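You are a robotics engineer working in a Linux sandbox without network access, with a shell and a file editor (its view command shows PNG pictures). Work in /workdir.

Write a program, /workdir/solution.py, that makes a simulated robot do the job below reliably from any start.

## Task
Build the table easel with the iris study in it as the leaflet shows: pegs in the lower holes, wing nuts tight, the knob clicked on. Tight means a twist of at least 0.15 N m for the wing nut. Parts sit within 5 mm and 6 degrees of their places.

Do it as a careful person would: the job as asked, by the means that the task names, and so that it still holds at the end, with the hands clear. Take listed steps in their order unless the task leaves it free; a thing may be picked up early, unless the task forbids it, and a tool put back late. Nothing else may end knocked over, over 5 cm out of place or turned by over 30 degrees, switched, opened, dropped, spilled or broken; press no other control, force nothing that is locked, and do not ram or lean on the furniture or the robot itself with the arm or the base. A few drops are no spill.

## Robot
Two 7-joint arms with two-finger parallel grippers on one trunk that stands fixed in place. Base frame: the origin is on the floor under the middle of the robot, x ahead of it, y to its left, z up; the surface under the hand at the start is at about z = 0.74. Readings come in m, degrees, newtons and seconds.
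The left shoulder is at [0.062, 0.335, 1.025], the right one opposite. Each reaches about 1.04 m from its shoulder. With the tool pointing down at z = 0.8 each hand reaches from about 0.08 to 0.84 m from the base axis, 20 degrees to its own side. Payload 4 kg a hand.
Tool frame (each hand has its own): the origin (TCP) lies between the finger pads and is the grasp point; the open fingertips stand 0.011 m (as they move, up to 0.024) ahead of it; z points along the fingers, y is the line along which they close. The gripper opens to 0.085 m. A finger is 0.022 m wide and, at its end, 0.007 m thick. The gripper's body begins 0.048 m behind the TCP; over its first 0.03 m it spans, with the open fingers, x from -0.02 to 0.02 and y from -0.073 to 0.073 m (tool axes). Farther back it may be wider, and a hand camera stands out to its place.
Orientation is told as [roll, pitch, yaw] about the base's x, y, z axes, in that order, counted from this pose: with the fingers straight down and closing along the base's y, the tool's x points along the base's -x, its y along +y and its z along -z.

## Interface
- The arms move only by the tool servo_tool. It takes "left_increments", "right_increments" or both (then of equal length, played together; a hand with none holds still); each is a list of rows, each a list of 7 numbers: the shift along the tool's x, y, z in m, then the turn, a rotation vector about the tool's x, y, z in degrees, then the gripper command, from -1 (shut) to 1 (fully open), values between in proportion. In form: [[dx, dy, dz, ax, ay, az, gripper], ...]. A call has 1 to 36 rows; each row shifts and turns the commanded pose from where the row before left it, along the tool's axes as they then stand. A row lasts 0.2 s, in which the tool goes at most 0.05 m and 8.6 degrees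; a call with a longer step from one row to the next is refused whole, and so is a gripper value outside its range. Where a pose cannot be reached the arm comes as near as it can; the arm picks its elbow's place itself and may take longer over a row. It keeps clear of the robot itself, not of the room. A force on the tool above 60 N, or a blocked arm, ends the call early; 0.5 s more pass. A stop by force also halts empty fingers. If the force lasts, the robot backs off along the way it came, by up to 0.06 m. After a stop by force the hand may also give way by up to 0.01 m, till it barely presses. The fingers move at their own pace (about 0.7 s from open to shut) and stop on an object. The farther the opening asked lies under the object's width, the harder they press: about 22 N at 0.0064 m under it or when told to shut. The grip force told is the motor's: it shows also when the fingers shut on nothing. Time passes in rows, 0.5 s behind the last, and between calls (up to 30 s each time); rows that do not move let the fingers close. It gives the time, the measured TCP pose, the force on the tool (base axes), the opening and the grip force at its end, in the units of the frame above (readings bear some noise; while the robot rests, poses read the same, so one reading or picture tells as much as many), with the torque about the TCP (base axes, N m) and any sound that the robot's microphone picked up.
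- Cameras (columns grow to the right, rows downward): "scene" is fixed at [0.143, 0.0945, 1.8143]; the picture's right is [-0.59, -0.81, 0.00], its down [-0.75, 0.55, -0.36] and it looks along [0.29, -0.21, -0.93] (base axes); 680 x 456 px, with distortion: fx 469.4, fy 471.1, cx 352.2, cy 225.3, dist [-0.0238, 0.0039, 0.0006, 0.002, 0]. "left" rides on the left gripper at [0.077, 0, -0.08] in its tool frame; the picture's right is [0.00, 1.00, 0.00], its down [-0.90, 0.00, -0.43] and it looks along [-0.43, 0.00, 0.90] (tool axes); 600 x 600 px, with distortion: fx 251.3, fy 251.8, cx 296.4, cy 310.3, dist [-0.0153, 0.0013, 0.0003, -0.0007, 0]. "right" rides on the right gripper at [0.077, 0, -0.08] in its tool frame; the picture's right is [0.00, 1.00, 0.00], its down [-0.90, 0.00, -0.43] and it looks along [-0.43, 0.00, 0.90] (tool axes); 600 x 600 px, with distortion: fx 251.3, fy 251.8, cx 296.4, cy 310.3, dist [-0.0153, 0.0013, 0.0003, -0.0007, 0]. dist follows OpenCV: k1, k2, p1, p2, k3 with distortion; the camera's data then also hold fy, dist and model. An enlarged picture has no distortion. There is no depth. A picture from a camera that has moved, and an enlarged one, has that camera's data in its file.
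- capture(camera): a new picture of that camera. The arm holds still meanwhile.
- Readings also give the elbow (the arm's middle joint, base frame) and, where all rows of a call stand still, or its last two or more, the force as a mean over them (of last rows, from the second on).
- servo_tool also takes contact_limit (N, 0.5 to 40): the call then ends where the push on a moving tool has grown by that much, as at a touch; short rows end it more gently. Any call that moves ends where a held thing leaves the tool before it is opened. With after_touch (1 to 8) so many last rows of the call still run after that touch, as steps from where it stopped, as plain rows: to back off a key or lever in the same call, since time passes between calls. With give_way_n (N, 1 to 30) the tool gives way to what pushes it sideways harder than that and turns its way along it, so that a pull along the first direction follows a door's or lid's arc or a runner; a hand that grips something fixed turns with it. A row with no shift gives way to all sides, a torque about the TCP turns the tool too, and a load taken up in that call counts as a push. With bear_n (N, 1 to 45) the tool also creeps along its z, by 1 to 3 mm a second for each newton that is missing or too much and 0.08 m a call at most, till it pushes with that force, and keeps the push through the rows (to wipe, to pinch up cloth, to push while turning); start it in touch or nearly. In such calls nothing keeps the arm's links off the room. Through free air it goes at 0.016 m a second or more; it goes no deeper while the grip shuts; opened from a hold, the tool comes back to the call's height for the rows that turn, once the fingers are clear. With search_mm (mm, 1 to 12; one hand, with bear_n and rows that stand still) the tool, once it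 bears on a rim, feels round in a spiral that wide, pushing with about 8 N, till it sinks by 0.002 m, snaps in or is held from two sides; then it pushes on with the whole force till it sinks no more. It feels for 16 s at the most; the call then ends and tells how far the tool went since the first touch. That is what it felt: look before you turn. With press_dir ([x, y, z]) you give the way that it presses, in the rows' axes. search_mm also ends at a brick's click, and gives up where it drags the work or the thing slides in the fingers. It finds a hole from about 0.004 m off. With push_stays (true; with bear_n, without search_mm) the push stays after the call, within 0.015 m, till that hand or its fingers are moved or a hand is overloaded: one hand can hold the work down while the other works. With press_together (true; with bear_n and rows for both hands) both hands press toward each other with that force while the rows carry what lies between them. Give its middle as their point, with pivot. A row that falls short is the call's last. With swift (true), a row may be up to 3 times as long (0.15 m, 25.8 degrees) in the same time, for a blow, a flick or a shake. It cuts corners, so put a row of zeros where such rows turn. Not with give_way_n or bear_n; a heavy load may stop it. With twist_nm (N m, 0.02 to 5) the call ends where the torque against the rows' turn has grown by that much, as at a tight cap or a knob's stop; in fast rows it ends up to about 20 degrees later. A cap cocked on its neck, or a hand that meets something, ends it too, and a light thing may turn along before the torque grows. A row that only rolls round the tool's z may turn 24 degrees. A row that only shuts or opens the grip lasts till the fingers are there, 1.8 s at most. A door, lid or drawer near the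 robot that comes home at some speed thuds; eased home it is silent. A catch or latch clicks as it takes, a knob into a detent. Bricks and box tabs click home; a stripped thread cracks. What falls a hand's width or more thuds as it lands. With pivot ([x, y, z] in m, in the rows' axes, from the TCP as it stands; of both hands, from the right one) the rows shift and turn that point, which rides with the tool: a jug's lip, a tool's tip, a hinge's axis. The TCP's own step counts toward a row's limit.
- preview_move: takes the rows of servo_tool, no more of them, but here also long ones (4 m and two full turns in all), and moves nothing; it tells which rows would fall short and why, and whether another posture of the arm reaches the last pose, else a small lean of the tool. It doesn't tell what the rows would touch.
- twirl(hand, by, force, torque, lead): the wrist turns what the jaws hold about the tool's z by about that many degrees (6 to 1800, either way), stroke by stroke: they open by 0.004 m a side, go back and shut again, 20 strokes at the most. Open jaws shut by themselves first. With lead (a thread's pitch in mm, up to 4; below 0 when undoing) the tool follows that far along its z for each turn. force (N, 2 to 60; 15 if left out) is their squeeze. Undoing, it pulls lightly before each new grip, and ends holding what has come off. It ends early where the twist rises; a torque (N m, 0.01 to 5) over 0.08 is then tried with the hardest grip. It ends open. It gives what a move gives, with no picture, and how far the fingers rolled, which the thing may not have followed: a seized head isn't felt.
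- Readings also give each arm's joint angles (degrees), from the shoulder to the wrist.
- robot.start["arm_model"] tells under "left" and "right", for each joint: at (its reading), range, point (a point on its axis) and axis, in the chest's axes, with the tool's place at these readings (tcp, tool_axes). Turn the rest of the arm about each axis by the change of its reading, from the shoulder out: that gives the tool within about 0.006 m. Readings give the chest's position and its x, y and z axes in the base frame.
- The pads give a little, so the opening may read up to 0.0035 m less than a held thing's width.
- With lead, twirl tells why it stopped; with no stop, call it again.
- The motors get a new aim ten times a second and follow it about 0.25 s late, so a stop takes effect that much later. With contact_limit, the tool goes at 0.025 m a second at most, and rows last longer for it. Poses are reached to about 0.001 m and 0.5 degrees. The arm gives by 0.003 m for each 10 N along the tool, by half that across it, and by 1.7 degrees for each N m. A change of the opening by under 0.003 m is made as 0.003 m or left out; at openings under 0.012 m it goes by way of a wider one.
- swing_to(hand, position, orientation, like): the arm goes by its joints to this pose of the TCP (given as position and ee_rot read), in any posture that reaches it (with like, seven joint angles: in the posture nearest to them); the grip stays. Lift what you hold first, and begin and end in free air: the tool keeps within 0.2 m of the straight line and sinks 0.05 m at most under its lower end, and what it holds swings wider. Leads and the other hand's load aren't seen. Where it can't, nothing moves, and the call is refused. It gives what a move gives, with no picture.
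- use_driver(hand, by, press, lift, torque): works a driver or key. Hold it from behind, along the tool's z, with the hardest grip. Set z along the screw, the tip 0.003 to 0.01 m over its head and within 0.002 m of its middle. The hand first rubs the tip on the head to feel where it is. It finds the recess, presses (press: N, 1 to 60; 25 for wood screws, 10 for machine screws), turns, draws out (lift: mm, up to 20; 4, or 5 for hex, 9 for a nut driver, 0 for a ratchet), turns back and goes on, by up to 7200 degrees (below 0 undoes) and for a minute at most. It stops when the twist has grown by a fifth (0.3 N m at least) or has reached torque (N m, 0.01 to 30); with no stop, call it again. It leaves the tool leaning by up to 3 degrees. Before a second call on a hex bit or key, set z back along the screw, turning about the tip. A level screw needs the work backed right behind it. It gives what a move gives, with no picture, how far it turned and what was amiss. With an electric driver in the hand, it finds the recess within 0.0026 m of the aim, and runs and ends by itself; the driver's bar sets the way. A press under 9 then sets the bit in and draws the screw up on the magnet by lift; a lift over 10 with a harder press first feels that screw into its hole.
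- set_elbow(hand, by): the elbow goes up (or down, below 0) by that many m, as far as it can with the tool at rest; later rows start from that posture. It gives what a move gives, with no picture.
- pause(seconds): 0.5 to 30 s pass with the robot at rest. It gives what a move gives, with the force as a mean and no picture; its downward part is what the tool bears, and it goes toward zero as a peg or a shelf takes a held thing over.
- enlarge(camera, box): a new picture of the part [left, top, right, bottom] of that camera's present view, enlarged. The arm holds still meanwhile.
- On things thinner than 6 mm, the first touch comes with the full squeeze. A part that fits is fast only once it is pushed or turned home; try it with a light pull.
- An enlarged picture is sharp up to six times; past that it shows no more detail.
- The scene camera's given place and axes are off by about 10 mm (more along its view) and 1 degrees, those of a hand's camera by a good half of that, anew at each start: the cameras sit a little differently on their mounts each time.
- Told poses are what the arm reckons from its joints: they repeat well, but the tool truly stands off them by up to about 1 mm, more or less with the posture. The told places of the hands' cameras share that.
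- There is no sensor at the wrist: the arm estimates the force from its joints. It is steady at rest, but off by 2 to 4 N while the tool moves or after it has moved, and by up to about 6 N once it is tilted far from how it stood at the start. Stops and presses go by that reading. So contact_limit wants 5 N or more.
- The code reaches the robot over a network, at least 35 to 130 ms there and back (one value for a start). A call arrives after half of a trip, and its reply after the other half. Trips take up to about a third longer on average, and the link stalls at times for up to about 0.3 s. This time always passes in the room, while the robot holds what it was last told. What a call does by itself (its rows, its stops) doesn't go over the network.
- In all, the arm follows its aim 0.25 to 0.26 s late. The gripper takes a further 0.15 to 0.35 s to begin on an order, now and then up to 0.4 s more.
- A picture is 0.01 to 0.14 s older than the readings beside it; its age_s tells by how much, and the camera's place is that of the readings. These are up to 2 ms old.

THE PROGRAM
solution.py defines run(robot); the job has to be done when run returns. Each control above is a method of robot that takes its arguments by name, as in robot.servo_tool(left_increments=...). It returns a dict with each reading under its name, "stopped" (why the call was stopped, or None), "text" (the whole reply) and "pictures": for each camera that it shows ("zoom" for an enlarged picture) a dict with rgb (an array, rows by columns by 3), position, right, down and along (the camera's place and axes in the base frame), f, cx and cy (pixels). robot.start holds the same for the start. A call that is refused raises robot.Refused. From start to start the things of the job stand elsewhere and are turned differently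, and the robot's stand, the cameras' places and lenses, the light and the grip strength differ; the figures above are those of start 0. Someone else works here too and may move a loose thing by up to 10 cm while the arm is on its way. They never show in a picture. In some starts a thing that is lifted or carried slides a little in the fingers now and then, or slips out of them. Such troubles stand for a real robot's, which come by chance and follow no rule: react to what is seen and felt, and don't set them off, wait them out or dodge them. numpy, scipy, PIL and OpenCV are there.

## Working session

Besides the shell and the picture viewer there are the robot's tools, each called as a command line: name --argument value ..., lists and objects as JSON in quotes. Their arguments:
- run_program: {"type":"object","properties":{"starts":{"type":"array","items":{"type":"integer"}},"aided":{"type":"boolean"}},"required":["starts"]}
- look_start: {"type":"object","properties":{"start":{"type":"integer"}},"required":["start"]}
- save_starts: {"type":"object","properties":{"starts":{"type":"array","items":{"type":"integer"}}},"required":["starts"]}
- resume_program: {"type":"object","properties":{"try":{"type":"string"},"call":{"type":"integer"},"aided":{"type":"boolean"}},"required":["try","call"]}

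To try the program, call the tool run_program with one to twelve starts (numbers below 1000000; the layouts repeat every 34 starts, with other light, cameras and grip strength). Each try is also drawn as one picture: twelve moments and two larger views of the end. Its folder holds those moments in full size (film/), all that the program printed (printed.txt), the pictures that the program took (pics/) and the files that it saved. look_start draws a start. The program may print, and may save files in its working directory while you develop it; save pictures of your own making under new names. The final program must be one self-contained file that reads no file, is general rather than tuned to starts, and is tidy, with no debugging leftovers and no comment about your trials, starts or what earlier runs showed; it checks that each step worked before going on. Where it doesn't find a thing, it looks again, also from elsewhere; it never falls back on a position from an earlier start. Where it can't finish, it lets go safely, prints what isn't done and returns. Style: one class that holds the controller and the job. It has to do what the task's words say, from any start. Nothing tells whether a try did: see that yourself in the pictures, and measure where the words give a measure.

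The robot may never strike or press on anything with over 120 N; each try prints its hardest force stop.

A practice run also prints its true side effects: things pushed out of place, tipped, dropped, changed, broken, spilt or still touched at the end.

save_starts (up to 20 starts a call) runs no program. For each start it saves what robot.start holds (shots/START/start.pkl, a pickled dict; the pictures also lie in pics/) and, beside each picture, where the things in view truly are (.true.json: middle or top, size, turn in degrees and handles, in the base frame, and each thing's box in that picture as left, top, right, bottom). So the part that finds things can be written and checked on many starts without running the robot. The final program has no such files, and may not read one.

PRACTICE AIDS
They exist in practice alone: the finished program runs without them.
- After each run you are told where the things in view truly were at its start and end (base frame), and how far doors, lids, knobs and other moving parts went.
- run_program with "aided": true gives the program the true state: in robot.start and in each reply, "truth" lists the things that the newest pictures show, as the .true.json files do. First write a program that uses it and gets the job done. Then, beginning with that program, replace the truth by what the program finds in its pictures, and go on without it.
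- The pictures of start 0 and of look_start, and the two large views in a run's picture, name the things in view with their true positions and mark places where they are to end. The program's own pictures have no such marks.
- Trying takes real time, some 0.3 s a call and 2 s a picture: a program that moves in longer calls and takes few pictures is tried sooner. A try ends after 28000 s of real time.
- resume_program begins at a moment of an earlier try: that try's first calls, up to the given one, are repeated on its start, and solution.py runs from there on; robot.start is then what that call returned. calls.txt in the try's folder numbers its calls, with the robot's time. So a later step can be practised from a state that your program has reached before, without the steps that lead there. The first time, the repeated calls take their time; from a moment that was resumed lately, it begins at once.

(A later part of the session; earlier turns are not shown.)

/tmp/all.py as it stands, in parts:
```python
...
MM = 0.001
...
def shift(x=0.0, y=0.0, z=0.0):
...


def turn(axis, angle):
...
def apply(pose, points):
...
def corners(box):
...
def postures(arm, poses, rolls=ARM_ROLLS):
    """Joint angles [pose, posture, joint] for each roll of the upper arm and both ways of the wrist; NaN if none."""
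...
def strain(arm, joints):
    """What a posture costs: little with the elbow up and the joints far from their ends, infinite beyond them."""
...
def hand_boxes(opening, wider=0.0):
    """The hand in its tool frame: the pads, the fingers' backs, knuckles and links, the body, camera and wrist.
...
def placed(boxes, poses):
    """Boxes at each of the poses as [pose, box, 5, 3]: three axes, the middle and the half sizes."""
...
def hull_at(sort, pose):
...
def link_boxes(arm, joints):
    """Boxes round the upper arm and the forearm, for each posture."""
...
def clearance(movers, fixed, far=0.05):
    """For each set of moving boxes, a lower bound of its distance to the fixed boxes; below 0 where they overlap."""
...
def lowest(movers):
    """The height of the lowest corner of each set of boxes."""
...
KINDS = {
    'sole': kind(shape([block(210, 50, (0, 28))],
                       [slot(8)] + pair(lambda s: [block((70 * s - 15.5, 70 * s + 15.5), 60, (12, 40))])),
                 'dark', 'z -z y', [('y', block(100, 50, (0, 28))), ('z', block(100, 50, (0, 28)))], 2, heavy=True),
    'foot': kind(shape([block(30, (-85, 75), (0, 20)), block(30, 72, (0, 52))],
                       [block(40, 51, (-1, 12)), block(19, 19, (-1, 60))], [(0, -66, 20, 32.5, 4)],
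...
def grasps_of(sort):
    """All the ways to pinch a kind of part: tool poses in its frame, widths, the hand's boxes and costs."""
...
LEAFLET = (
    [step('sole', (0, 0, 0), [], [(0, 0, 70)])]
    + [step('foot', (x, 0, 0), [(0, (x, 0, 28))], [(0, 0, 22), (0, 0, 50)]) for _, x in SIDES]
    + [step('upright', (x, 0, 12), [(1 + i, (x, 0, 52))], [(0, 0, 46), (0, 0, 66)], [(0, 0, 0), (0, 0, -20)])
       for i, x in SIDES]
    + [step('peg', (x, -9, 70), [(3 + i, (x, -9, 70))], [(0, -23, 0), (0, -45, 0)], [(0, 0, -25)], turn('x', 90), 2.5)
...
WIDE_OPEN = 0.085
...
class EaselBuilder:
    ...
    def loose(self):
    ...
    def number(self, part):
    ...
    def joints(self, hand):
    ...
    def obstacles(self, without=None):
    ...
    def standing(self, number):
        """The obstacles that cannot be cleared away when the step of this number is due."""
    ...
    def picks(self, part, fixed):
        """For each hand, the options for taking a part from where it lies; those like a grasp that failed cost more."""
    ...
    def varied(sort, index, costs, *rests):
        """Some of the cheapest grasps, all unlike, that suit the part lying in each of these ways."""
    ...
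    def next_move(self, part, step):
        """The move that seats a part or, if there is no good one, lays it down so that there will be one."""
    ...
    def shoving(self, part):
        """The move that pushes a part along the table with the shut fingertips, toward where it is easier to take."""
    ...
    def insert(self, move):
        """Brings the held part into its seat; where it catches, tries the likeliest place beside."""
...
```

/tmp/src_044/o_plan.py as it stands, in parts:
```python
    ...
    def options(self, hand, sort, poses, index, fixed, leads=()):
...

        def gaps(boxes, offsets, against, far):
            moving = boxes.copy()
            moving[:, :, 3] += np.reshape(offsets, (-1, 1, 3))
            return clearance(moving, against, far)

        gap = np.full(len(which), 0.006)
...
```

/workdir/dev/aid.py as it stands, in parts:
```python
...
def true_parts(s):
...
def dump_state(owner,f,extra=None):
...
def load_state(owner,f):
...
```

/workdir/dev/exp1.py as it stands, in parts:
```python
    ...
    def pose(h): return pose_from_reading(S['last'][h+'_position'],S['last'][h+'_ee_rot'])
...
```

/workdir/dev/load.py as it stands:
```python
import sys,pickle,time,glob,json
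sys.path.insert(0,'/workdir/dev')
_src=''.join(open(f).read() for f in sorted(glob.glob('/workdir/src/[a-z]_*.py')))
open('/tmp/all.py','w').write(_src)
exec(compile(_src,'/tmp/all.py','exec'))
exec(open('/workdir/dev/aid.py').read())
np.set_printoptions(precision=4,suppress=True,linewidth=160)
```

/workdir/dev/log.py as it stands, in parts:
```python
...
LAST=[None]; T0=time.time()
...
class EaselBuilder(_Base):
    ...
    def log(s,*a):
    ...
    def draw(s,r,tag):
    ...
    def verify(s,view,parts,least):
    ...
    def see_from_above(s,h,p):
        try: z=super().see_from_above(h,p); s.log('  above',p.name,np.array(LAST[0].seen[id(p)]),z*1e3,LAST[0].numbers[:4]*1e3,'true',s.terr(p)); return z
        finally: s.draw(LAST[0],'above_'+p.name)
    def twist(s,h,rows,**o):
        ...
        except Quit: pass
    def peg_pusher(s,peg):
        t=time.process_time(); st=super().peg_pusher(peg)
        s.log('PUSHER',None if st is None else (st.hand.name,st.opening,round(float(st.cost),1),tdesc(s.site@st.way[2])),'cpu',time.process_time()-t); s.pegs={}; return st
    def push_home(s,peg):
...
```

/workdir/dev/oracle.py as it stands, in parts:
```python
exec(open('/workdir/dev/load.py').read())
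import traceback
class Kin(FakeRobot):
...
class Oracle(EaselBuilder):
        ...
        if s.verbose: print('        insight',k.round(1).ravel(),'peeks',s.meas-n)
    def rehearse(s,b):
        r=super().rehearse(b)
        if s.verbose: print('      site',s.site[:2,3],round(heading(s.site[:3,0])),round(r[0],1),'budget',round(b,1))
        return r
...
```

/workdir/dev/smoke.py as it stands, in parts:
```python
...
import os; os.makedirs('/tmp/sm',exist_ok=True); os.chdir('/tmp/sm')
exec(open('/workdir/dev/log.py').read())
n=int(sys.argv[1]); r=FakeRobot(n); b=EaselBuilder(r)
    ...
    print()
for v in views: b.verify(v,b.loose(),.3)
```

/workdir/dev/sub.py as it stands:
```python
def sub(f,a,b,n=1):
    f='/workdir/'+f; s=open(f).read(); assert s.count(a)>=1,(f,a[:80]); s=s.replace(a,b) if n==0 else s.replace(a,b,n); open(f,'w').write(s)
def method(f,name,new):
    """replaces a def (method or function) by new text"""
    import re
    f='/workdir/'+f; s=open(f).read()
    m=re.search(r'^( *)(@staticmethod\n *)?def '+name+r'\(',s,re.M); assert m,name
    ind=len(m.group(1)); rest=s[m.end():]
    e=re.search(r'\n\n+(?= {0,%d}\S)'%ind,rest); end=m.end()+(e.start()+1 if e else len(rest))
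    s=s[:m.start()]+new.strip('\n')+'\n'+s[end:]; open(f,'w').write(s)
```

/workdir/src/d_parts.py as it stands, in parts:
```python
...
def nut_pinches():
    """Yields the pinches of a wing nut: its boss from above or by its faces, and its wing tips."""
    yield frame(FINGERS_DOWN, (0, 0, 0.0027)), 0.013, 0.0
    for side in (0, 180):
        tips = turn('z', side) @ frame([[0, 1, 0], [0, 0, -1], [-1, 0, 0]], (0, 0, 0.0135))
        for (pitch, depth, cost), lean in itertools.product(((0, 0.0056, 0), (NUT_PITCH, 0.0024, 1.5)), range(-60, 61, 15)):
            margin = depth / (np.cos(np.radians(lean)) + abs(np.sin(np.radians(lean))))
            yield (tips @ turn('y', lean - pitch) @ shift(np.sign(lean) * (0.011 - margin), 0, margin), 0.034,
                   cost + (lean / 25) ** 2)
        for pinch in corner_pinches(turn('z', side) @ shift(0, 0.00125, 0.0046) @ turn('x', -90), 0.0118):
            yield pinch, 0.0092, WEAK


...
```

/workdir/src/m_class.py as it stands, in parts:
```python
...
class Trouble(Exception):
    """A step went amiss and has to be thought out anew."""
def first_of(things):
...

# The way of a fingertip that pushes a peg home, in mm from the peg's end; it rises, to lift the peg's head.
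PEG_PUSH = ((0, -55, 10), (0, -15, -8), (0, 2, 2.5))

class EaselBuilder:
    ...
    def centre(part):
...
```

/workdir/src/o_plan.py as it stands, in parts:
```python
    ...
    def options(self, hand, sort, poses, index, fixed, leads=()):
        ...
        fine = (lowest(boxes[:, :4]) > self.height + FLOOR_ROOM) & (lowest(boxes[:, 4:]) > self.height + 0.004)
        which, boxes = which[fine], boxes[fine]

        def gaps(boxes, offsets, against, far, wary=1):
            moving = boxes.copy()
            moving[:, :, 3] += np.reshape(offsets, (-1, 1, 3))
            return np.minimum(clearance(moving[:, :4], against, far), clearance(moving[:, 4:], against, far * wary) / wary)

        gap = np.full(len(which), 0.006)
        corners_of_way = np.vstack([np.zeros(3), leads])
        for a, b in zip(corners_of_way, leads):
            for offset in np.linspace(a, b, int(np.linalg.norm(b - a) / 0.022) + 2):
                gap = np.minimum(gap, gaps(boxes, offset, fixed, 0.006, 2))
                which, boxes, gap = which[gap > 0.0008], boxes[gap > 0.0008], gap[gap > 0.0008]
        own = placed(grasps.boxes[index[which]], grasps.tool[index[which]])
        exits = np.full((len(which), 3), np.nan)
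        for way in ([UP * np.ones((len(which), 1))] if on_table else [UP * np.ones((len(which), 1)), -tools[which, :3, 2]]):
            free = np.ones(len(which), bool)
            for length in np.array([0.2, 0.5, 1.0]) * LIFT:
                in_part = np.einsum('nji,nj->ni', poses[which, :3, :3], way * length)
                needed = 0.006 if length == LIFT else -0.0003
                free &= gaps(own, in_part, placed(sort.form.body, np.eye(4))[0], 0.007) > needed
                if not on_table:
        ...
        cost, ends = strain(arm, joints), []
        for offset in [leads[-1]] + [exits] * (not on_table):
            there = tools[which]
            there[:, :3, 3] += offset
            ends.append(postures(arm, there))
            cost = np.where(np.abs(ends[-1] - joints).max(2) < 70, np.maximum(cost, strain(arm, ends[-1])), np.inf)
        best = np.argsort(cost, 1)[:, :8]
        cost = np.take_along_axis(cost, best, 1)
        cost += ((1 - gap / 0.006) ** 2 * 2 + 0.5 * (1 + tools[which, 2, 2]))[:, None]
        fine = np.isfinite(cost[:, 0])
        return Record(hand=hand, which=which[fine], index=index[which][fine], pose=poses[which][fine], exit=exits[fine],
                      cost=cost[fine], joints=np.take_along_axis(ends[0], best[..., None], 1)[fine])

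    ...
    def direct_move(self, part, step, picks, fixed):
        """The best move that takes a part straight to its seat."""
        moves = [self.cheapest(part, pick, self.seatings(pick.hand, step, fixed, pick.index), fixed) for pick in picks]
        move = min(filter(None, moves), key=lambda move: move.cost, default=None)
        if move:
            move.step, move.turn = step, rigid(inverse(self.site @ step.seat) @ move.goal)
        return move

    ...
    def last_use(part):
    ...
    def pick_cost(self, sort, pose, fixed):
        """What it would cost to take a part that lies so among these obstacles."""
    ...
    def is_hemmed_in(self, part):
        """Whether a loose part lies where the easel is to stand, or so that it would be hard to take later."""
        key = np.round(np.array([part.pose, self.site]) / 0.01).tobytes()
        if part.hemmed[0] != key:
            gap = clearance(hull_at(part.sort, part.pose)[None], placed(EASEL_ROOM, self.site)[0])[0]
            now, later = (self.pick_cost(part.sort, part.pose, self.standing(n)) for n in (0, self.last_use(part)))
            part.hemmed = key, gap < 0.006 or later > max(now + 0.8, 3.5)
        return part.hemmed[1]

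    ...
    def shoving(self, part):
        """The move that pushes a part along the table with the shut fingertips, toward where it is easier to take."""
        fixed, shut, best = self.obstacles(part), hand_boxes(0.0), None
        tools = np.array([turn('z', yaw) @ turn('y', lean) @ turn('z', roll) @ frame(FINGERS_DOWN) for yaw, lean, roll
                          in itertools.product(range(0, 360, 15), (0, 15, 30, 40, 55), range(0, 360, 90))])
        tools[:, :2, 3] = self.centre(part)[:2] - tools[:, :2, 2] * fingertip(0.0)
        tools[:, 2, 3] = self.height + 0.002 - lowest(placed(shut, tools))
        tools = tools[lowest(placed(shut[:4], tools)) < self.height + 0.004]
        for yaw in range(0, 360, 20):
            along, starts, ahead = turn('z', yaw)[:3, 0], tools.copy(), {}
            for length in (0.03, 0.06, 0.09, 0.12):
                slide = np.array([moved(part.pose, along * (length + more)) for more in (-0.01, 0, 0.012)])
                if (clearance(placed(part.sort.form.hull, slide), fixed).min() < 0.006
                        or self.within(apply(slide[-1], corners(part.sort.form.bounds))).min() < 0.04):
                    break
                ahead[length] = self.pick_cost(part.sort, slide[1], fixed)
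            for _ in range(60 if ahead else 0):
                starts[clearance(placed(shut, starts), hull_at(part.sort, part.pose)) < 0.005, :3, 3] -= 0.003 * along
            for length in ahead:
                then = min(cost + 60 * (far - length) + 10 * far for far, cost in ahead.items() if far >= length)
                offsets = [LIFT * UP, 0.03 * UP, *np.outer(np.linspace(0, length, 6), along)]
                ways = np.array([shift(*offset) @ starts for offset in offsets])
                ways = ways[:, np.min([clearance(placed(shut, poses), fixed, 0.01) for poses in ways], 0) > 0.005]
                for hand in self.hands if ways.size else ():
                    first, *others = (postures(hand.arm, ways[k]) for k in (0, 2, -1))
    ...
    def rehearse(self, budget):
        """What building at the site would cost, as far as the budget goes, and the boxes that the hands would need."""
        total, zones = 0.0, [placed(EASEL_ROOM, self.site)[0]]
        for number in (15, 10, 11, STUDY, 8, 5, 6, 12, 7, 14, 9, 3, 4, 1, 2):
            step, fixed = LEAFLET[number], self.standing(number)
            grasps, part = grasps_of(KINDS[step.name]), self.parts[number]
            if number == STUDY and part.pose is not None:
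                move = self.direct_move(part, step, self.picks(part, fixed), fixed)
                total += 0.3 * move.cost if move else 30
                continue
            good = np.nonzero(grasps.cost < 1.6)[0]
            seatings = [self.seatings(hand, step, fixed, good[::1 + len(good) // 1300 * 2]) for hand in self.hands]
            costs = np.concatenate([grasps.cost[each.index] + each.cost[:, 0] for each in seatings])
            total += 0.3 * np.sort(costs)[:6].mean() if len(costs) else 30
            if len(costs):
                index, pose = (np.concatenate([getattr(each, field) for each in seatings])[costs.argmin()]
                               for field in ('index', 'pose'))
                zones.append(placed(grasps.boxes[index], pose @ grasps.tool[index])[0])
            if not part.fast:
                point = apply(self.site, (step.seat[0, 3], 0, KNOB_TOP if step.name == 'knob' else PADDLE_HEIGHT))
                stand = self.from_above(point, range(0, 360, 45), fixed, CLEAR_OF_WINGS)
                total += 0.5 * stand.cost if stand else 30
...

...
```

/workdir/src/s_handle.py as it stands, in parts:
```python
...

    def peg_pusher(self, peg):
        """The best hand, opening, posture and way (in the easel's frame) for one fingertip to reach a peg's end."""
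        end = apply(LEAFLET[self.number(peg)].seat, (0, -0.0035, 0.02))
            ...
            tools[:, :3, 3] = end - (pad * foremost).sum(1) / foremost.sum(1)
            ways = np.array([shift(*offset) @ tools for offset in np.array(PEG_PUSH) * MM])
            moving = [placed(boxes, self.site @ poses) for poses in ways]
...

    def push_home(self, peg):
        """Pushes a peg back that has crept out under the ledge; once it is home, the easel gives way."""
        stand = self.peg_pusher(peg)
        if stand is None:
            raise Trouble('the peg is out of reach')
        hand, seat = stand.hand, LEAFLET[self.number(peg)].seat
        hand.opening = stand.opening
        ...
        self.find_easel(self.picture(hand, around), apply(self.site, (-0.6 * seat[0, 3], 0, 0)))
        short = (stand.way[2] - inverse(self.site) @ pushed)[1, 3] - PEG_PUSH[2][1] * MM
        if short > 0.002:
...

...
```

View /tmp/m.jpg

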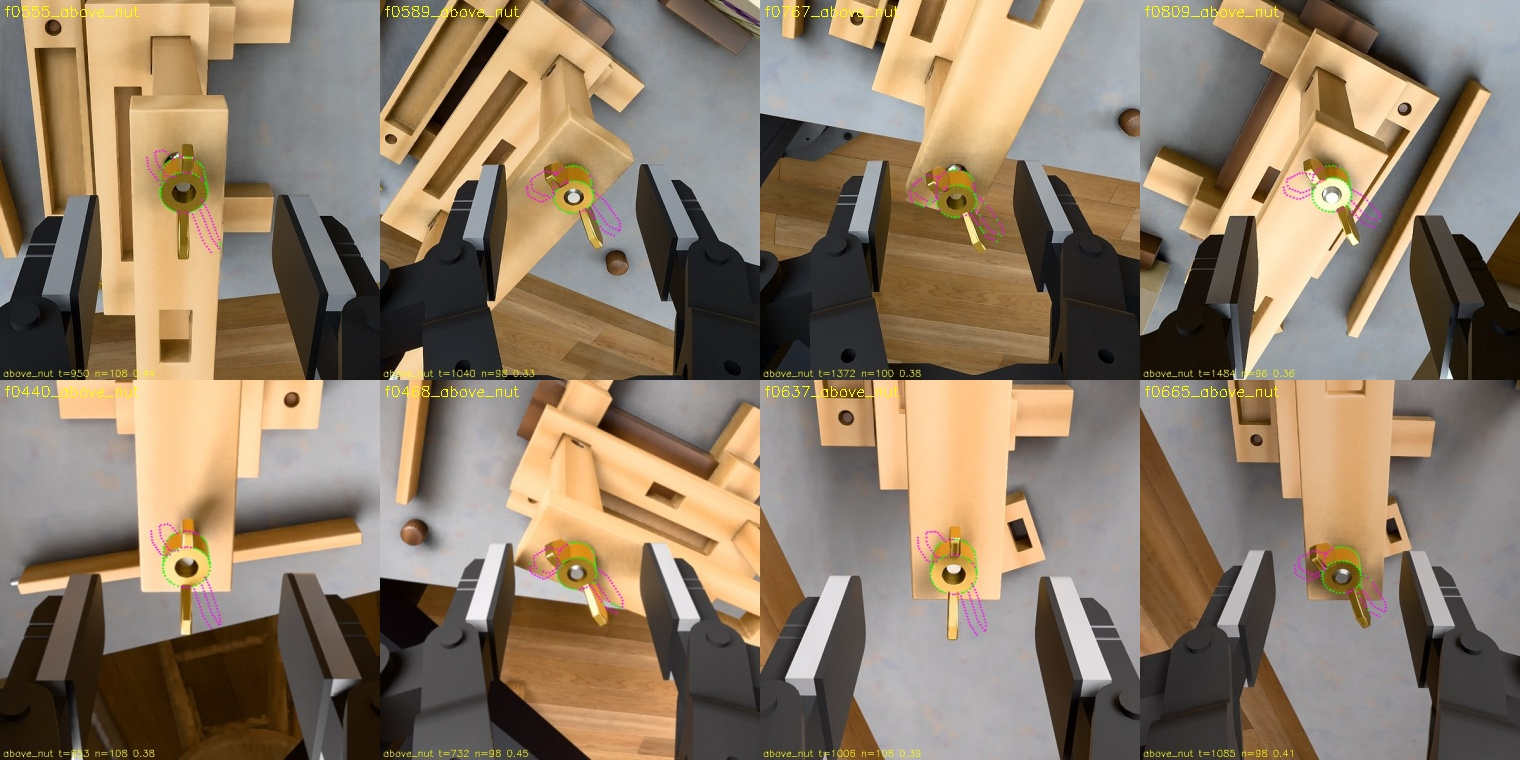

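```bash
cd /workdir && export OMP_NUM_THREADS=1; cat > /tmp/ed4.py <<'EOF'
import sys; sys.path.insert(0,'/workdir/dev')
from sub import *
sub('dev/log.py',"np.array(LAST[0].seen[id(p)]),z*1e3,LAST[0].numbers[:4]*1e3","np.array(s.rr.seen[id(p)]),z*1e3,s.rr.numbers[:4]*1e3")
sub('dev/log.py',"finally: s.draw(LAST[0],'above_'+p.name)","finally: s.draw(s.rr,'above_'+p.name)")
sub('src/d_parts.py',"cost + (lean / 25) ** 2)","min(cost + (lean / 30) ** 2, 3.9))")
sub('dev/smoke.py',"for v in views: b.verify(v,b.loose(),.3)","""for v in views:
    try: b.verify(v,b.loose(),.3)
    except Trouble as t: print(t)""")
EOF
python3 /tmp/ed4.py; ./build.sh dev/aid.py dev/log.py; (python3 dev/oracle.py 3,4,0,1,2,5 2>&1 | grep -v SimpleName ) & python3 dev/oracle.py 8,11,6,7,9 | grep -v SimpleName; wait
```

```text
2981 solution.py
With 12 parts in place: the peg is out of reach.
With 12 parts in place: the peg is out of reach.
With 12 parts in place: the peg is out of reach.
With 12 parts in place: the peg is out of reach.
With 12 parts in place: the peg is out of reach.
With 12 parts in place: the peg is out of reach.
With 12 parts in place: the peg is out of reach.
With 12 parts in place: the peg is out of reach.
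With 12 parts in place: the peg is out of reach.
With 12 parts in place: the peg is out of reach.
With 12 parts in place: the peg is out of reach.
With 12 parts in place: the peg is out of reach.
With 12 parts in place: the peg is out of reach.
With 12 parts in place: the peg is out of reach.
With 12 parts in place: the peg is out of reach.
Not done: peg, peg, mast, study, clamp, knob.
== 8 site [0.56 0.07] -150 t=804 calls=385 swings=17 short=0 cpu=37 foot>:l0.9 upright>:l3.4 clamp>:r1.4 sole>:l4.1 sole:l0.6 foot:l0.9 foot:r3.6* upright:l1.7 upright>:r3.9 upright:l3.2 peg:l3.4 peg:r3.8 trough:l0.7* rail>:r3.4 ledge>:r8.4 ledge:r4.2* rail:r1.2* nut>:r3.2 nut:l0.8* nut>:r8.2 nut>:r5.6 nut:r1.2*
With 11 parts in place: there is no way to bring the nut to its seat.
Not done: nut, mast, study, clamp, knob.
== 11 site [0.56 0.  ] -120 t=610 calls=296 swings=17 short=0 cpu=37 foot>:l1.4 nut>:l6.1 knob>:r2.6 sole:r0.8 foot:r1.4 foot:l2.4 upright>:r2.8 upright:l2.8 upright>:l2.7 upright:r1.5 peg:l2.8 peg:l3.0 trough:l0.7* ledge>:r5.3 ledge:l4.8* rail:r1.5* nut:l1.1* nut~:l3.2
The easel is built.
== 6 site [ 0.62 -0.07] -46 t=930 calls=454 swings=15 short=0 cpu=29 peg>:r3.1 clamp>:r0.6 foot:r0.9 foot:r0.2 upright:l2.1 upright>:r3.9 upright:r2.8 peg:r2.9 peg:l3.1 trough:r1.1* ledge>:r6.5 ledge:l4.4* rail:r1.6* nut>:r8.2 nut>:r5.8 nut:r0.8* nut>:r11.5 nut>:l7.2 nut:r2.0* mast:l2.7* study:l1.3** clamp:r1.6* knob:r1.5
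The easel is built.
== 7 site [ 0.51 -0.  ] 0 t=852 calls=413 swings=23 short=0 cpu=28 sole:r0.6 foot:r0.2 foot:r0.4 upright:l2.0 upright>:r3.4 upright:l2.1 peg:r3.1 peg:r3.3 trough:l0.9* ledge>:r7.0 ledge:l3.4* rail:r1.2* nut>:l3.8 nut:r1.0* nut>:r3.7 nut:l1.0* mast:l2.7* study:l1.7** clamp:r0.9 knob:l1.4
The easel is built.
== 9 site [0.61 0.07] -135 t=886 calls=444 swings=13 short=0 cpu=30 foot>:l1.1 peg>:r3.0 nut>:l3.6 clamp>:r2.0 sole:l0.8 foot:l0.3 foot:l1.2 upright:l2.3 upright>:r3.9 upright:l3.7 peg:r3.7 peg:r3.6 trough:l0.8* rail>:r3.6 ledge>:r5.2 ledge:l4.2* rail:l1.8* nut:l1.4* nut>:l2.2 nut:l0.8* mast:l2.4* study:l2.5* clamp:l1.5 knob:l1.3
With 12 parts in place: the peg is out of reach.
With 12 parts in place: the peg is out of reach.
With 12 parts in place: the peg is out of reach.
With 12 parts in place: the peg is out of reach.
With 12 parts in place: the peg is out of reach.
With 12 parts in place: the peg is out of reach.
With 12 parts in place: the peg is out of reach.
With 12 parts in place: the peg is out of reach.
With 12 parts in place: the peg is out of reach.
With 12 parts in place: the peg is out of reach.
With 12 parts in place: the peg is out of reach.
With 12 parts in place: the peg is out of reach.
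With 12 parts in place: the peg is out of reach.
With 12 parts in place: the peg is out of reach.
With 12 parts in place: the peg is out of reach.
Not done: peg, mast, study, clamp, knob.
== 3 site [0.51 0.03] -60 t=720 calls=362 swings=13 short=0 cpu=32 foot>:l0.7 clamp>:r0.8 sole:r0.8 foot:r0.5 foot:l0.8 upright:l2.4 upright>:r4.2 upright:l2.5 peg:l2.9 peg:r2.7* trough:l1.3* ledge>:r6.3 ledge:r2.5* rail:r1.0* nut>:r3.4 nut:r0.9* nut>:r11.2 nut>:r5.9 nut:r0.8*
The easel is built.
== 4 site [ 0.63 -0.2 ] -45 t=896 calls=442 swings=15 short=0 cpu=27 foot>:r0.7 peg>:r2.9 rail>:r2.7 sole:r0.8 foot:r0.4 foot:r0.5 upright:r3.4 upright>:r2.5 upright:r1.8 peg:r3.0 peg:r3.2* trough:r1.2* ledge>:r6.6 ledge:r3.5* rail:r1.2* nut>:l2.4 nut:r0.8* nut>:r8.1 nut>:l5.7 nut:r1.2* mast:l2.6* study:l1.9** clamp:r0.9 knob:r2.0
With 12 parts in place: the peg is out of reach.
With 12 parts in place: the peg is out of reach.
With 12 parts in place: the peg is out of reach.
With 12 parts in place: the peg is out of reach.
With 12 parts in place: the peg is out of reach.
With 12 parts in place: the peg is out of reach.
With 12 parts in place: the peg is out of reach.
With 12 parts in place: the peg is out of reach.
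With 12 parts in place: the peg is out of reach.
With 12 parts in place: the peg is out of reach.
With 12 parts in place: the peg is out of reach.
With 12 parts in place: the peg is out of reach.
With 12 parts in place: the peg is out of reach.
With 12 parts in place: the peg is out of reach.
With 12 parts in place: the peg is out of reach.
Not done: peg, peg, mast, study, clamp, knob.
== 0 site [ 0.48 -0.12] -90 t=654 calls=325 swings=17 short=0 cpu=33 nut>:r3.4 clamp>:l1.5 knob>:r2.4 foot:r0.5 foot:r1.0 upright:l2.5 upright>:r2.0 upright:l2.1 peg:l3.4 peg:r5.2* trough:l1.1* ledge:r4.1* rail:r2.3* nut:r0.9* nut>:l2.3 nut:r0.8*
The easel is built.
== 1 site [ 0.57 -0.09] -50 t=857 calls=409 swings=13 short=0 cpu=20 nut>:l8.6 clamp>:r1.7 foot:r0.5 foot:r0.3 upright:l2.1 upright:r5.2 peg:r2.7 peg:r3.2 trough:r1.9* ledge:r5.1* rail:r1.0* nut>:r2.4 nut:l0.8* nut>:l3.5 nut:r1.1* mast:l2.7* study:l1.4** clamp:r0.9* knob:r1.2
The easel is built.
== 2 site [ 0.61 -0.15] -30 t=932 calls=443 swings=22 short=0 cpu=23 peg>:l4.7 peg>:r3.6 nut>:r2.0 sole:r1.0 foot:r0.3 foot:r0.4 upright:l2.4 upright>:r2.4 upright:r2.4 peg:l3.3 peg:r3.2 trough:r1.0* ledge>:r5.8 ledge:l5.2* rail:r1.1* nut:r1.0* nut>:r8.9 nut>:l5.7 nut:r1.2* mast:l1.9 study:l1.4** clamp:r0.7 knob:r1.7
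The easel is built.
== 5 site [ 0.58 -0.05] -45 t=867 calls=421 swings=14 short=0 cpu=32 nut>:r2.7 clamp>:l1.4 sole:r0.4 foot:r0.1 foot:r1.6 upright:l3.2 upright:r5.0 peg:r2.7 peg:r2.7 trough:r1.1* mast>:l2.9 ledge>:r6.1 ledge:l3.7* rail:r1.5* nut:r0.8* nut>:r3.2 nut:r1.2* mast:l3.2 study:l1.3** clamp:l1.0 knob:l1.6
```

```bash
cd /workdir && export OMP_NUM_THREADS=1; cat > /tmp/ed5.py <<'EOF'
import sys; sys.path.insert(0,'/workdir/dev')
from sub import *
F='src/s_handle.py'
sub(F,"    def peg_pusher(self, peg):\n","    def peg_pusher(self, peg, dip):\n")
sub(F,"for offset in np.array(PEG_PUSH) * MM])","for offset in np.array([(0, -55, 10), (0, -15, -dip), PEG_PAST]) * MM])")
sub(F,"""        stand = self.peg_pusher(peg)
        if stand is None:
            raise Trouble('the peg is out of reach')
""","""        stand = first_of(self.peg_pusher(peg, dip) for dip in PEG_DIPS)
        if stand is None:
            print('A peg is out of reach under the ledge and is left as it was put in.')
            peg.fast = True
            return
""")
sub(F,"PEG_PUSH[2][1]","PEG_PAST[1]")
sub('src/m_class.py',"""# The way of a fingertip that pushes a peg home, in mm from the peg's end; it rises, to lift the peg's head.
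PEG_PUSH = ((0, -55, 10), (0, -15, -8), (0, 2, 2.5))""","""# A fingertip that pushes a peg home rises from a dip, to lift the peg's head, to a point past its end; all in mm.
PEG_DIPS = (8, 6, 4.5, 2.5)
PEG_PAST = (0, 2, 2)""")
sub('dev/log.py',"""    def peg_pusher(s,peg):
        t=time.process_time(); st=super().peg_pusher(peg)
        s.log('PUSHER',""","""    def peg_pusher(s,peg,dip):
        t=time.process_time(); st=super().peg_pusher(peg,dip)
        s.log('PUSHER',dip,""")
sub('dev/oracle.py',"    def rehearse(s,b):","""    def peg_pusher(s,p,dip):
        r=super().peg_pusher(p,dip)
        if r: s.log.append(f'P{dip}')
        return r
    def disbelieve(s,p):
        if os.environ.get('DUMP'): dump_state(s,'/tmp/st.pkl')
        raise SystemExit(print('==',s.n,'NO WAY',p.name,s.centre(p),' '.join(s.log)))
    def rehearse(s,b):""")
EOF
python3 /tmp/ed5.py; ./build.sh dev/aid.py dev/log.py; grep "PLAN.* nut" runs/044_start11/printed.txt | cut -c1-180; (python3 dev/oracle.py 3,0 2>&1 ) & DUMP=1 python3 dev/oracle.py 11 v | grep "nut\|==" | cut -c1-250; wait
```

```text
2984 solution.py
[94 #34] PLAN 0 nut left stage 4.66 w 34 (0.545,-0.067,0.762) tilt 60 dir -15 camup 0.9 | (0.385,0.065,0.766) tilt 30 dir 110 camup -0.5 cpu 0.49
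The easel is built.
== 3 site [0.51 0.03] -60 t=906 calls=451 swings=17 short=0 cpu=30 foot>:l0.7 clamp>:r0.8 sole:r0.8 foot:r0.5 foot:l0.8 upright:l2.4 upright>:r4.2 upright:l2.5 peg:l2.9 peg:r2.7* trough:l1.3* ledge>:r6.3 ledge:r2.5* rail:r1.0* nut>:r3.4 nut:r0.9* nut>:r11.2 nut>:r5.9 nut:r0.8* P8 P6 mast:l3.1* study:l1.3** clamp:l0.9* knob:l1.4 P8 P6
   t=28 nut left stage 6.1 (0.545,-0.067,0.762) tilt 60 dir -14 camup 0.9 | (0.373,0.052,0.766) tilt 30 dir 150 camup -0.5 cpu 13.8
   t=477 nut left seat 1.07 (0.360,0.060,0.767) tilt 0 dir 0 camup 0.0 | (0.595,0.061,0.975) tilt 0 dir 0 camup 0.0 cpu 22.0
   shove nut left 3.2093830773942784 (0.767,0.208,0.766) tilt 30 dir -75 camup 0.0 (0.782,0.182,0.766) tilt 30 dir -75 camup 0.0 cpu 41.7
== 11 NO WAY nut [0.799  0.147  0.7465] foot>:l1.4 nut>:l6.1 knob>:r2.6 sole:r0.8 foot:r1.4 foot:l2.4 upright>:r2.8 upright:l2.8 upright>:l2.7 upright:r1.5 peg:l2.8 peg:l3.0 trough:l0.7* ledge>:r5.3 ledge:l4.8* rail:r1.5* nut:l1.1* nut~:l3.2
A peg is out of reach under the ledge and is left as it was put in.
A peg is out of reach under the ledge and is left as it was put in.
A peg is out of reach under the ledge and is left as it was put in.
A peg is out of reach under the ledge and is left as it was put in.
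The easel is built.
== 0 site [ 0.48 -0.12] -90 t=802 calls=400 swings=21 short=0 cpu=37 nut>:r3.4 clamp>:l1.5 knob>:r2.4 foot:r0.5 foot:r1.0 upright:l2.5 upright>:r2.0 upright:l2.1 peg:l3.4 peg:r5.2* trough:l1.1* ledge:r4.1* rail:r2.3* nut:r0.9* nut>:l2.3 nut:r0.8* mast:l2.9* study:l1.3** clamp:r1.1 knob:r1.3
```

```bash
cd /workdir && export OMP_NUM_THREADS=1; cat > /tmp/d1.py <<'EOF'
exec(open('/workdir/dev/oracle.py').read().split("if __name__")[0])
b=Oracle(Kin(11)); load_state(b,'/tmp/st.pkl'); b.verbose=False
p=[q for q in b.loose() if q.name=='nut'][0]; print(p.pose.round(3), p.shoves,p.layings)
fixed=b.obstacles(p); picks=b.picks(p,fixed); g=grasps_of(p.sort)
for k in picks:
    print(k.hand.name,[(int(i),round(g.width[i]*1e3),round(g.cost[i],1),round(c,1)) for i,c in zip(k.index,k.cost[:,0])])
    for rest,lean in p.sort.layings: print('   ',b.varied(p.sort,k.index,k.cost[:,0],rest@lean))
print(b.next_move(p,LEAFLET[11]))
print(b.shoving(p))
EOF
python3 /tmp/d1.py
```

```text
[[ 0.309 -0.     0.951  0.791]
 [ 0.951  0.    -0.309  0.15 ]
 [ 0.     1.     0.     0.746]
 [ 0.     0.     0.     1.   ]] 1 0
left []
    []
    []
    []
    []
right []
    []
    []
    []
    []
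None
None
```

```bash
cd /workdir && export OMP_NUM_THREADS=1; cat > /tmp/d1.py <<'EOF'
exec(open('/workdir/dev/oracle.py').read().split("if __name__")[0])
b=Oracle(Kin(11)); load_state(b,'/tmp/st.pkl'); b.verbose=False
p=[q for q in b.loose() if q.name=='nut'][0]
T=[t.pose for t in true_parts(11) if t.name=='nut']; print([t[:3,3].round(3) for t in T]); now=p.pose
g=grasps_of(p.sort)
for pose in (max(T,key=lambda t:t[0,3]),now):
  p.pose=pose
  for name,fx in [('all',b.obstacles(p)),('fixt',np.concatenate([*b.fixtures.values()])),('st0',b.standing(0)),('none',b.fixtures['robot'])]:
    print(name,[(k.hand.name,[(round(g.width[i]*1e3),round(g.cost[i],1),round(c,1)) for i,c in zip(k.index,k.cost[:,0])][:5]) for k in b.picks(p,fx)])
print([(q.name,b.centre(q).round(2)) for q in b.loose()])
EOF
python3 /tmp/d1.py
```

```text
[array([ 0.571, -0.073,  0.746]), array([0.776, 0.176, 0.746])]
all [('left', []), ('right', [])]
fixt [('left', [(34, np.float64(0.2), np.float64(0.2)), (34, np.float64(0.2), np.float64(0.4)), (34, np.float64(1.0), np.float64(0.1)), (34, np.float64(1.0), np.float64(0.1)), (34, np.float64(1.8), np.float64(0.3))]), ('right', [(9, np.float64(3.5), np.float64(0.7)), (9, np.float64(3.5), np.float64(0.7)), (9, np.float64(3.5), np.float64(1.0))])]
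st0 [('left', []), ('right', [])]
none [('left', [(34, np.float64(0.2), np.float64(0.2)), (34, np.float64(0.2), np.float64(0.0)), (34, np.float64(1.0), np.float64(0.1)), (34, np.float64(1.0), np.float64(0.1)), (34, np.float64(1.8), np.float64(0.3))]), ('right', [(9, np.float64(3.5), np.float64(0.2)), (9, np.float64(3.5), np.float64(0.2)), (9, np.float64(3.5), np.float64(0.3))])]
all [('left', []), ('right', [])]
fixt [('left', [(34, np.float64(0.2), np.float64(0.4)), (34, np.float64(0.2), np.float64(0.0)), (34, np.float64(1.0), np.float64(0.1)), (34, np.float64(1.0), np.float64(0.1)), (34, np.float64(1.8), np.float64(0.3))]), ('right', [(9, np.float64(3.5), np.float64(0.3)), (9, np.float64(3.5), np.float64(0.3)), (9, np.float64(3.5), np.float64(0.3))])]
st0 [('left', []), ('right', [(9, np.float64(3.5), np.float64(1.5)), (9, np.float64(3.5), np.float64(1.5)), (9, np.float64(3.5), np.float64(0.3))])]
none [('left', [(34, np.float64(0.2), np.float64(0.4)), (34, np.float64(0.2), np.float64(0.0)), (34, np.float64(1.0), np.float64(0.1)), (34, np.float64(1.0), np.float64(0.1)), (34, np.float64(1.8), np.float64(0.3))]), ('right', [(9, np.float64(3.5), np.float64(0.3)), (9, np.float64(3.5), np.float64(0.3)), (9, np.float64(3.5), np.float64(0.3))])]
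[('nut', array([0.8 , 0.15, 0.75])), ('mast', array([0.51, 0.2 , 0.75])), ('study', array([0.7 , 0.18, 0.82])), ('clamp', array([0.43, 0.04, 0.75])), ('knob', array([ 0.56, -0.14,  0.75]))]
```

View /workdir/shots/11/pics/000_scene.png

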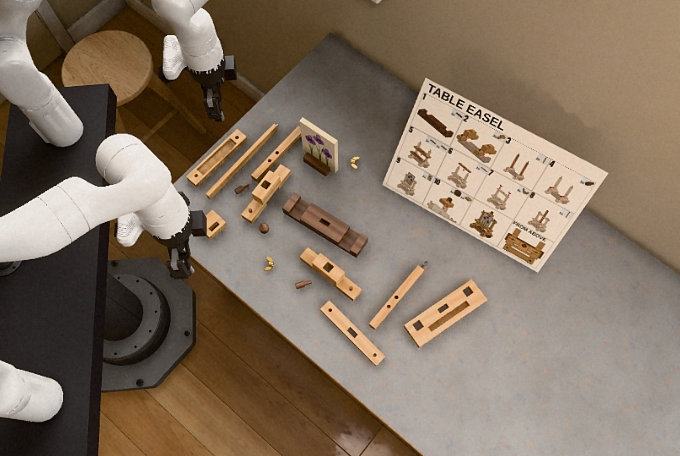

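```bash
cd /workdir && export OMP_NUM_THREADS=1; cat > /tmp/ed6.py <<'EOF'
import sys; sys.path.insert(0,'/workdir/dev')
from sub import *
O='src/o_plan.py'; F='src/s_handle.py'
sub(O,"""            return np.minimum(clearance(moving[:, :4], against, far), clearance(moving[:, 4:], against, far * wary) / wary)
""","""            return clearance(moving, against, far)
""")
sub(O,"def gaps(boxes, offsets, against, far, wary=1):","def gaps(boxes, offsets, against, far):")
sub(O,"gap = np.full(len(which), 0.006)","gap = np.full((len(which), 2), np.inf)")
sub(O,"""                gap = np.minimum(gap, gaps(boxes, offset, fixed, 0.006, 2))
                which, boxes, gap = which[gap > 0.0008], boxes[gap > 0.0008], gap[gap > 0.0008]
""","""                fingers, body = gaps(boxes[:, :4], offset, fixed, 0.006), gaps(boxes[:, 4:], offset, fixed, 0.01)
                gap = np.minimum(gap, np.column_stack([fingers, body]))
                fine = gap.min(1) > 0.0008
                which, boxes, gap = which[fine], boxes[fine], gap[fine]
""")
sub(O,"(1 - gap / 0.006) ** 2 * 2","(1 - gap / (0.006, 0.01)) ** 2 @ (1.5, 3)")
method(F,'peg_pusher','''
    def peg_pusher(self, number, dip, around):
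        """The best hand, opening, posture and way (in the easel's frame) for one fingertip to reach a peg's end."""
        end = apply(LEAFLET[number].seat, (0, -0.0035, 0.02))
        turns = np.array([turn('z', 90 + yaw) @ turn('y', 90 + pitch) @ turn('z', roll) for yaw, pitch, roll
                          in itertools.product(range(-75, 76, 15), range(5, 46, 10), range(0, 360, 30))])
        near = np.concatenate([placed(KINDS[step.name].form.body, step.seat @ shift(z=-0.002 * (step.name == 'ledge')))[0]
                               for step in LEAFLET if step is not LEAFLET[number]])
        best = Record(cost=np.inf)
        for opening in (0.0, 0.036, 0.06, WIDE_OPEN):
            boxes, tools = hand_boxes(opening), turns.copy()
            pad = corners(boxes[0]) @ tools[:, :3, :3].swapaxes(1, 2)
            foremost = pad[..., 1:2] > pad[..., 1:2].max(1, keepdims=True) - 0.0005
            tools[:, :3, 3] = end - (pad * foremost).sum(1) / foremost.sum(1)
            ways = np.array([shift(*offset) @ tools for offset in np.array([(0, -55, 10), (0, -15, -dip), PEG_PAST]) * MM])
            gap = np.full(len(tools), 0.005)
            for k in (2, 1, 0):
                gap = np.min([gap, clearance(placed(boxes, ways[k]), near, 0.005), lowest(placed(boxes, ways[k])) - 0.005,
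                              clearance(placed(boxes, self.site @ ways[k]), around) - 0.005], 0)
                ways, gap = ways[:, gap > 0.001], gap[gap > 0.001]
            for hand in self.hands if len(gap) else ():
                first, last = (postures(hand.arm, self.site @ ways[k]) for k in (0, -1))
                cost = np.max([strain(hand.arm, q) + 99 * ~(np.abs(q - first).max(2) < 45) for q in (first, last)], 0)
                cost += np.abs(np.nan_to_num(first) - self.joints(hand)).max(2) / 200 + (0.006 / gap)[:, None]
                for i, k in zip(*np.unravel_index(np.argsort(cost, None)[:40], cost.shape)):
                    links = link_boxes(hand.arm, np.nan_to_num([first[i, k], last[i, k]]))[:, 1:]
                    if (cost[i, k] < min(best.cost, 50) and clearance(links, around).min() > 0.02
                            and lowest(links).min() > self.height + 0.02):
                        best = Record(cost=cost[i, k], hand=hand, opening=opening, way=ways[:, i], joints=first[i, k])
        return best if np.isfinite(best.cost) else None
''')
sub(F,"""        stand = first_of(self.peg_pusher(peg, dip) for dip in PEG_DIPS)
""","""        others = np.concatenate([*self.fixtures.values()] + [hull_at(part.sort, part.pose) for part in self.loose()])
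        stand = first_of(self.peg_pusher(self.number(peg), dip, others) for dip in PEG_DIPS)
""")
sub(O,"""            if not part.fast:
""","""            if step.name == 'peg':
                total += 4 * (self.peg_pusher(number, PEG_DIPS[2], self.standing(0)) is None)
            if step.name in ('nut', 'knob'):
""")
sub('dev/log.py',"""    def peg_pusher(s,peg,dip):
        t=time.process_time(); st=super().peg_pusher(peg,dip)
""","""    def peg_pusher(s,peg,dip,ar):
        t=time.process_time(); st=super().peg_pusher(peg,dip,ar)
        if s.done<6: return st
""")
sub('dev/oracle.py',"""    def peg_pusher(s,p,dip):
        r=super().peg_pusher(p,dip)
        if r: s""","""    def peg_pusher(s,p,dip,ar):
        r=super().peg_pusher(p,dip,ar)
        if r and s.done>6: s""")
EOF
python3 /tmp/ed6.py; ./build.sh dev/aid.py dev/log.py; (python3 dev/oracle.py 0,2,4,6,8,10,12,14,16,18,20,22,24 > /tmp/o1.txt 2>&1 ) & python3 dev/oracle.py 1,3,5,7,9,11,13,15,17,19,21,23 > /tmp/o2.txt 2>&1; wait; cat /tmp/o1.txt /tmp/o2.txt | grep -v "is built" | sed -E 's/^(== [0-9]+ site .* cpu=[0-9]+).* (P[0-9.]+ P[0-9.]+) mast.*/\1 \2/' | cut -c1-260
```

```text
2990 solution.py
== 0 site [ 0.46 -0.25] -60 t=864 calls=435 swings=13 short=0 cpu=38 P8 P6
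== 2 site [ 0.61 -0.15] -30 t=932 calls=445 swings=25 short=0 cpu=25 P8 P8
== 4 site [ 0.64 -0.2 ] -45 t=915 calls=444 swings=16 short=0 cpu=29 P8 P8
== 6 site [ 0.62 -0.07] -46 t=918 calls=452 swings=14 short=0 cpu=31 P8 P8
== 8 site [0.56 0.07] -150 t=986 calls=474 swings=18 short=0 cpu=32 P6 P8
== 10 site [ 0.58 -0.05] -60 t=859 calls=419 swings=22 short=0 cpu=30 P8 P8
== 12 site [ 0.58 -0.07] -15 t=855 calls=420 swings=13 short=0 cpu=33 P8 P8
== 14 site [ 0.61 -0.07] -60 t=912 calls=452 swings=18 short=0 cpu=29 P8 P8
== 16 site [0.56 0.  ] -60 t=890 calls=437 swings=24 short=0 cpu=28 P8 P6
== 18 site [0.54 0.01] -145 t=835 calls=408 swings=17 short=0 cpu=22 P8 P8
== 20 site [0.59 0.05] -90 t=870 calls=431 swings=19 short=0 cpu=29 P8 P8
== 22 site [ 0.59 -0.1 ] -30 t=892 calls=445 swings=12 short=0 cpu=29 P8 P8
== 24 site [ 0.61 -0.1 ] -30 t=842 calls=423 swings=12 short=0 cpu=28 P8 P8
== 1 site [ 0.57 -0.09] -50 t=859 calls=409 swings=14 short=0 cpu=22 P8 P8
== 3 site [0.51 0.03] -60 t=916 calls=450 swings=19 short=0 cpu=29 P8 P6
== 5 site [ 0.58 -0.05] -45 t=868 calls=421 swings=17 short=0 cpu=35 P8 P8
== 7 site [ 0.51 -0.  ] 0 t=855 calls=413 swings=17 short=0 cpu=32 P8 P8
== 9 site [0.61 0.07] -135 t=893 calls=446 swings=15 short=0 cpu=31 P8 P8
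== 11 NO WAY nut [0.799  0.147  0.7465] foot>:l1.3 nut>:l6.0 knob>:r2.5 sole:r0.8 foot:r1.4 foot:l2.4 upright>:r2.7 upright:l2.7 upright>:l2.7 upright:r1.5 peg:l3.6 peg:l3.8 trough:l0.6* ledge>:r5.2 ledge:l4.7* rail:r1.5* nut:l1.0* nut~:l3.2
== 13 site [0.59 0.02] -120 t=878 calls=427 swings=23 short=0 cpu=29 P8 P8
== 15 site [0.58 0.05] -135 t=860 calls=417 swings=10 short=0 cpu=24 P8 P6
== 17 site [ 0.48 -0.4 ] -90 t=923 calls=446 swings=23 short=0 cpu=31 P8 P6
== 19 site [ 0.64 -0.15] -45 t=844 calls=415 swings=11 short=0 cpu=21 P8 P8
== 21 site [ 0.56 -0.05] -60 t=824 calls=410 swings=12 short=0 cpu=26 P8 P6
== 23 site [ 0.58 -0.1 ] 0 t=866 calls=427 swings=17 short=0 cpu=26 P8 P8
```

```bash
cd /workdir && export OMP_NUM_THREADS=1; cat dev/load.py; (python3 dev/oracle.py 25,26,27,28,29,30,31,32,33 > /tmp/o1.txt 2>&1 ) & mkdir -p /tmp/old && sed 's#/workdir/src#/tmp/src_044#; s#/tmp/all.py#/tmp/all_old.py#g' dev/load.py > /tmp/old/load.py && sed "s#/workdir/dev/load.py#/tmp/old/load.py#; s/def peg_pusher/def peg_pusher_/" dev/oracle.py > /tmp/old/oracle.py && python3 /tmp/old/oracle.py 11 v | grep "nut\|==" | cut -c1-200; wait; cat /tmp/o1.txt | grep -v "is built" | sed -E 's/^(== [0-9]+ site .* cpu=[0-9]+).* (P[0-9.]+ P[0-9.]+) mast.*/\1 \2/' | cut -c1-260
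```

```text
import sys,pickle,time,glob,json
sys.path.insert(0,'/workdir/dev')
_src=''.join(open(f).read() for f in sorted(glob.glob('/workdir/src/[a-z]_*.py')))
open('/tmp/all.py','w').write(_src)
exec(compile(_src,'/tmp/all.py','exec'))
exec(open('/workdir/dev/aid.py').read())
np.set_printoptions(precision=4,suppress=True,linewidth=160)
   t=28 nut left stage 4.54 (0.545,-0.067,0.762) tilt 60 dir -14 camup 0.9 | (0.373,0.092,0.766) tilt 30 dir 150 camup -0.5 cpu 12.5
   t=473 nut left seat 1.0 (0.360,0.100,0.767) tilt 0 dir 0 camup 0.0 | (0.595,0.061,0.975) tilt 0 dir 0 camup 0.0 cpu 21.5
   shove nut left 3.1852008319574914 (0.776,0.211,0.766) tilt 30 dir -75 camup 0.0 (0.781,0.182,0.766) tilt 30 dir -75 camup 0.0 cpu 40.0
   t=594 nut right stage 10.82 (0.782,0.136,0.768) tilt 45 dir 72 camup 0.7 | (0.711,-0.236,0.768) tilt 45 dir 0 camup 0.7 cpu 40.3
   t=625 nut right stage 4.23 (0.720,-0.258,0.762) tilt 60 dir 90 camup 0.9 | (0.645,-0.123,0.766) tilt 30 dir 10 camup -0.5 cpu 40.6
   t=647 nut right seat 0.67 (0.660,-0.120,0.767) tilt 0 dir 0 camup 0.0 | (0.525,-0.061,0.975) tilt 0 dir 0 camup 0.0 cpu 40.7
== 11 site [ 0.56 -0.  ] -120 t=941 calls=463 swings=22 short=0 cpu=45 foot>:l1.2 nut>:l4.5 knob>:r2.5 sole:r0.8 foot:r1.4 foot:l2.4 upright>:r2.7 upright:l2.6 upright>:l2.7 upright:r1.5 peg:l2.4 peg:
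== 25 site [ 0.58 -0.02] -60 t=852 calls=422 swings=16 short=0 cpu=31 P8 P8
== 26 site [ 0.64 -0.11] -75 t=814 calls=408 swings=13 short=0 cpu=20 P8 P8
== 27 site [ 0.59 -0.17] -45 t=928 calls=454 swings=18 short=0 cpu=26 P8 P8
== 28 site [ 0.61 -0.1 ] -45 t=860 calls=428 swings=17 short=0 cpu=29 P8 P8
== 29 site [0.56 0.07] -135 t=835 calls=405 swings=16 short=0 cpu=31 P6 P8
== 30 site [0.51 0.13] -135 t=834 calls=416 swings=17 short=0 cpu=30 P6 P6
== 31 site [ 0.54 -0.  ] -45 t=976 calls=464 swings=21 short=0 cpu=28 P8 P8
== 32 site [ 0.44 -0.23] -165 t=818 calls=410 swings=15 short=0 cpu=34 P8 P8
== 33 site [ 0.59 -0.05] -45 t=864 calls=425 swings=12 short=0 cpu=25 P8 P8
```

```bash
cd /workdir && export OMP_NUM_THREADS=1; cat > /tmp/ed7.py <<'EOF'
import sys; sys.path.insert(0,'/workdir/dev')
from sub import *
O='src/o_plan.py'
sub(O,"""                ahead[length] = self.pick_cost(part.sort, slide[1], fixed)
""","""                room = clearance(placed(part.sort.form.hull, slide[1]), later, 0.15)[0]
                ahead[length] = min(self.pick_cost(part.sort, slide[1], np.concatenate([fixed, later])), 25) - 20 * room
""")
sub(O,"""        fixed, shut, best = self.obstacles(part), hand_boxes(0.0), None
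""","""        fixed, later, shut, best = self.obstacles(part), self.standing(self.last_use(part)), hand_boxes(0.0), None
""")
sub(O,"""            part.hemmed = key, gap < 0.006 or later > max(now + 0.8, 3.5)
""","""            part.hemmed = key, gap < 0.006 or later > max(now + 0.8, 3.5) or np.isinf(later)
""")
sub(O,"""        if move:
            return move
        twins =""","""        stuck = [part for part in hemmed if part.sort.small and part.shoves < 3
                 and np.isinf(self.pick_cost(part.sort, part.pose, self.standing(0)))]
        move = move or first_of(map(self.shoving, stuck))
        if move:
            return move
        twins =""")
EOF
python3 /tmp/ed7.py; ./build.sh dev/aid.py dev/log.py;  DUMP=1 python3 dev/oracle.py 11 v | grep "nut\|==" | cut -c1-200
```

```text
2994 solution.py
   t=28 nut left stage 6.01 (0.545,-0.067,0.762) tilt 60 dir -14 camup 0.9 | (0.373,0.052,0.766) tilt 30 dir 150 camup -0.5 cpu 17.7
   shove nut left 23.837906694751275 (0.786,0.214,0.766) tilt 30 dir -75 camup 0.0 (0.781,0.185,0.766) tilt 30 dir -75 camup 0.0 cpu 37.6
   t=507 nut left seat 0.98 (0.360,0.060,0.767) tilt 0 dir 0 camup 0.0 | (0.595,0.061,0.975) tilt 0 dir 0 camup 0.0 cpu 45.7
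== 11 NO WAY nut [0.7788 0.1435 0.7465] foot>:l1.3 nut>:l6.0 knob>:r2.5 nut~:l23.8 sole:l0.7 foot:r1.4 foot:l2.4 upright>:r2.7 upright:l2.7 upright>:l2.7 upright:r1.5 peg:l3.6 peg:l3.8 trough:l0.6* le
```

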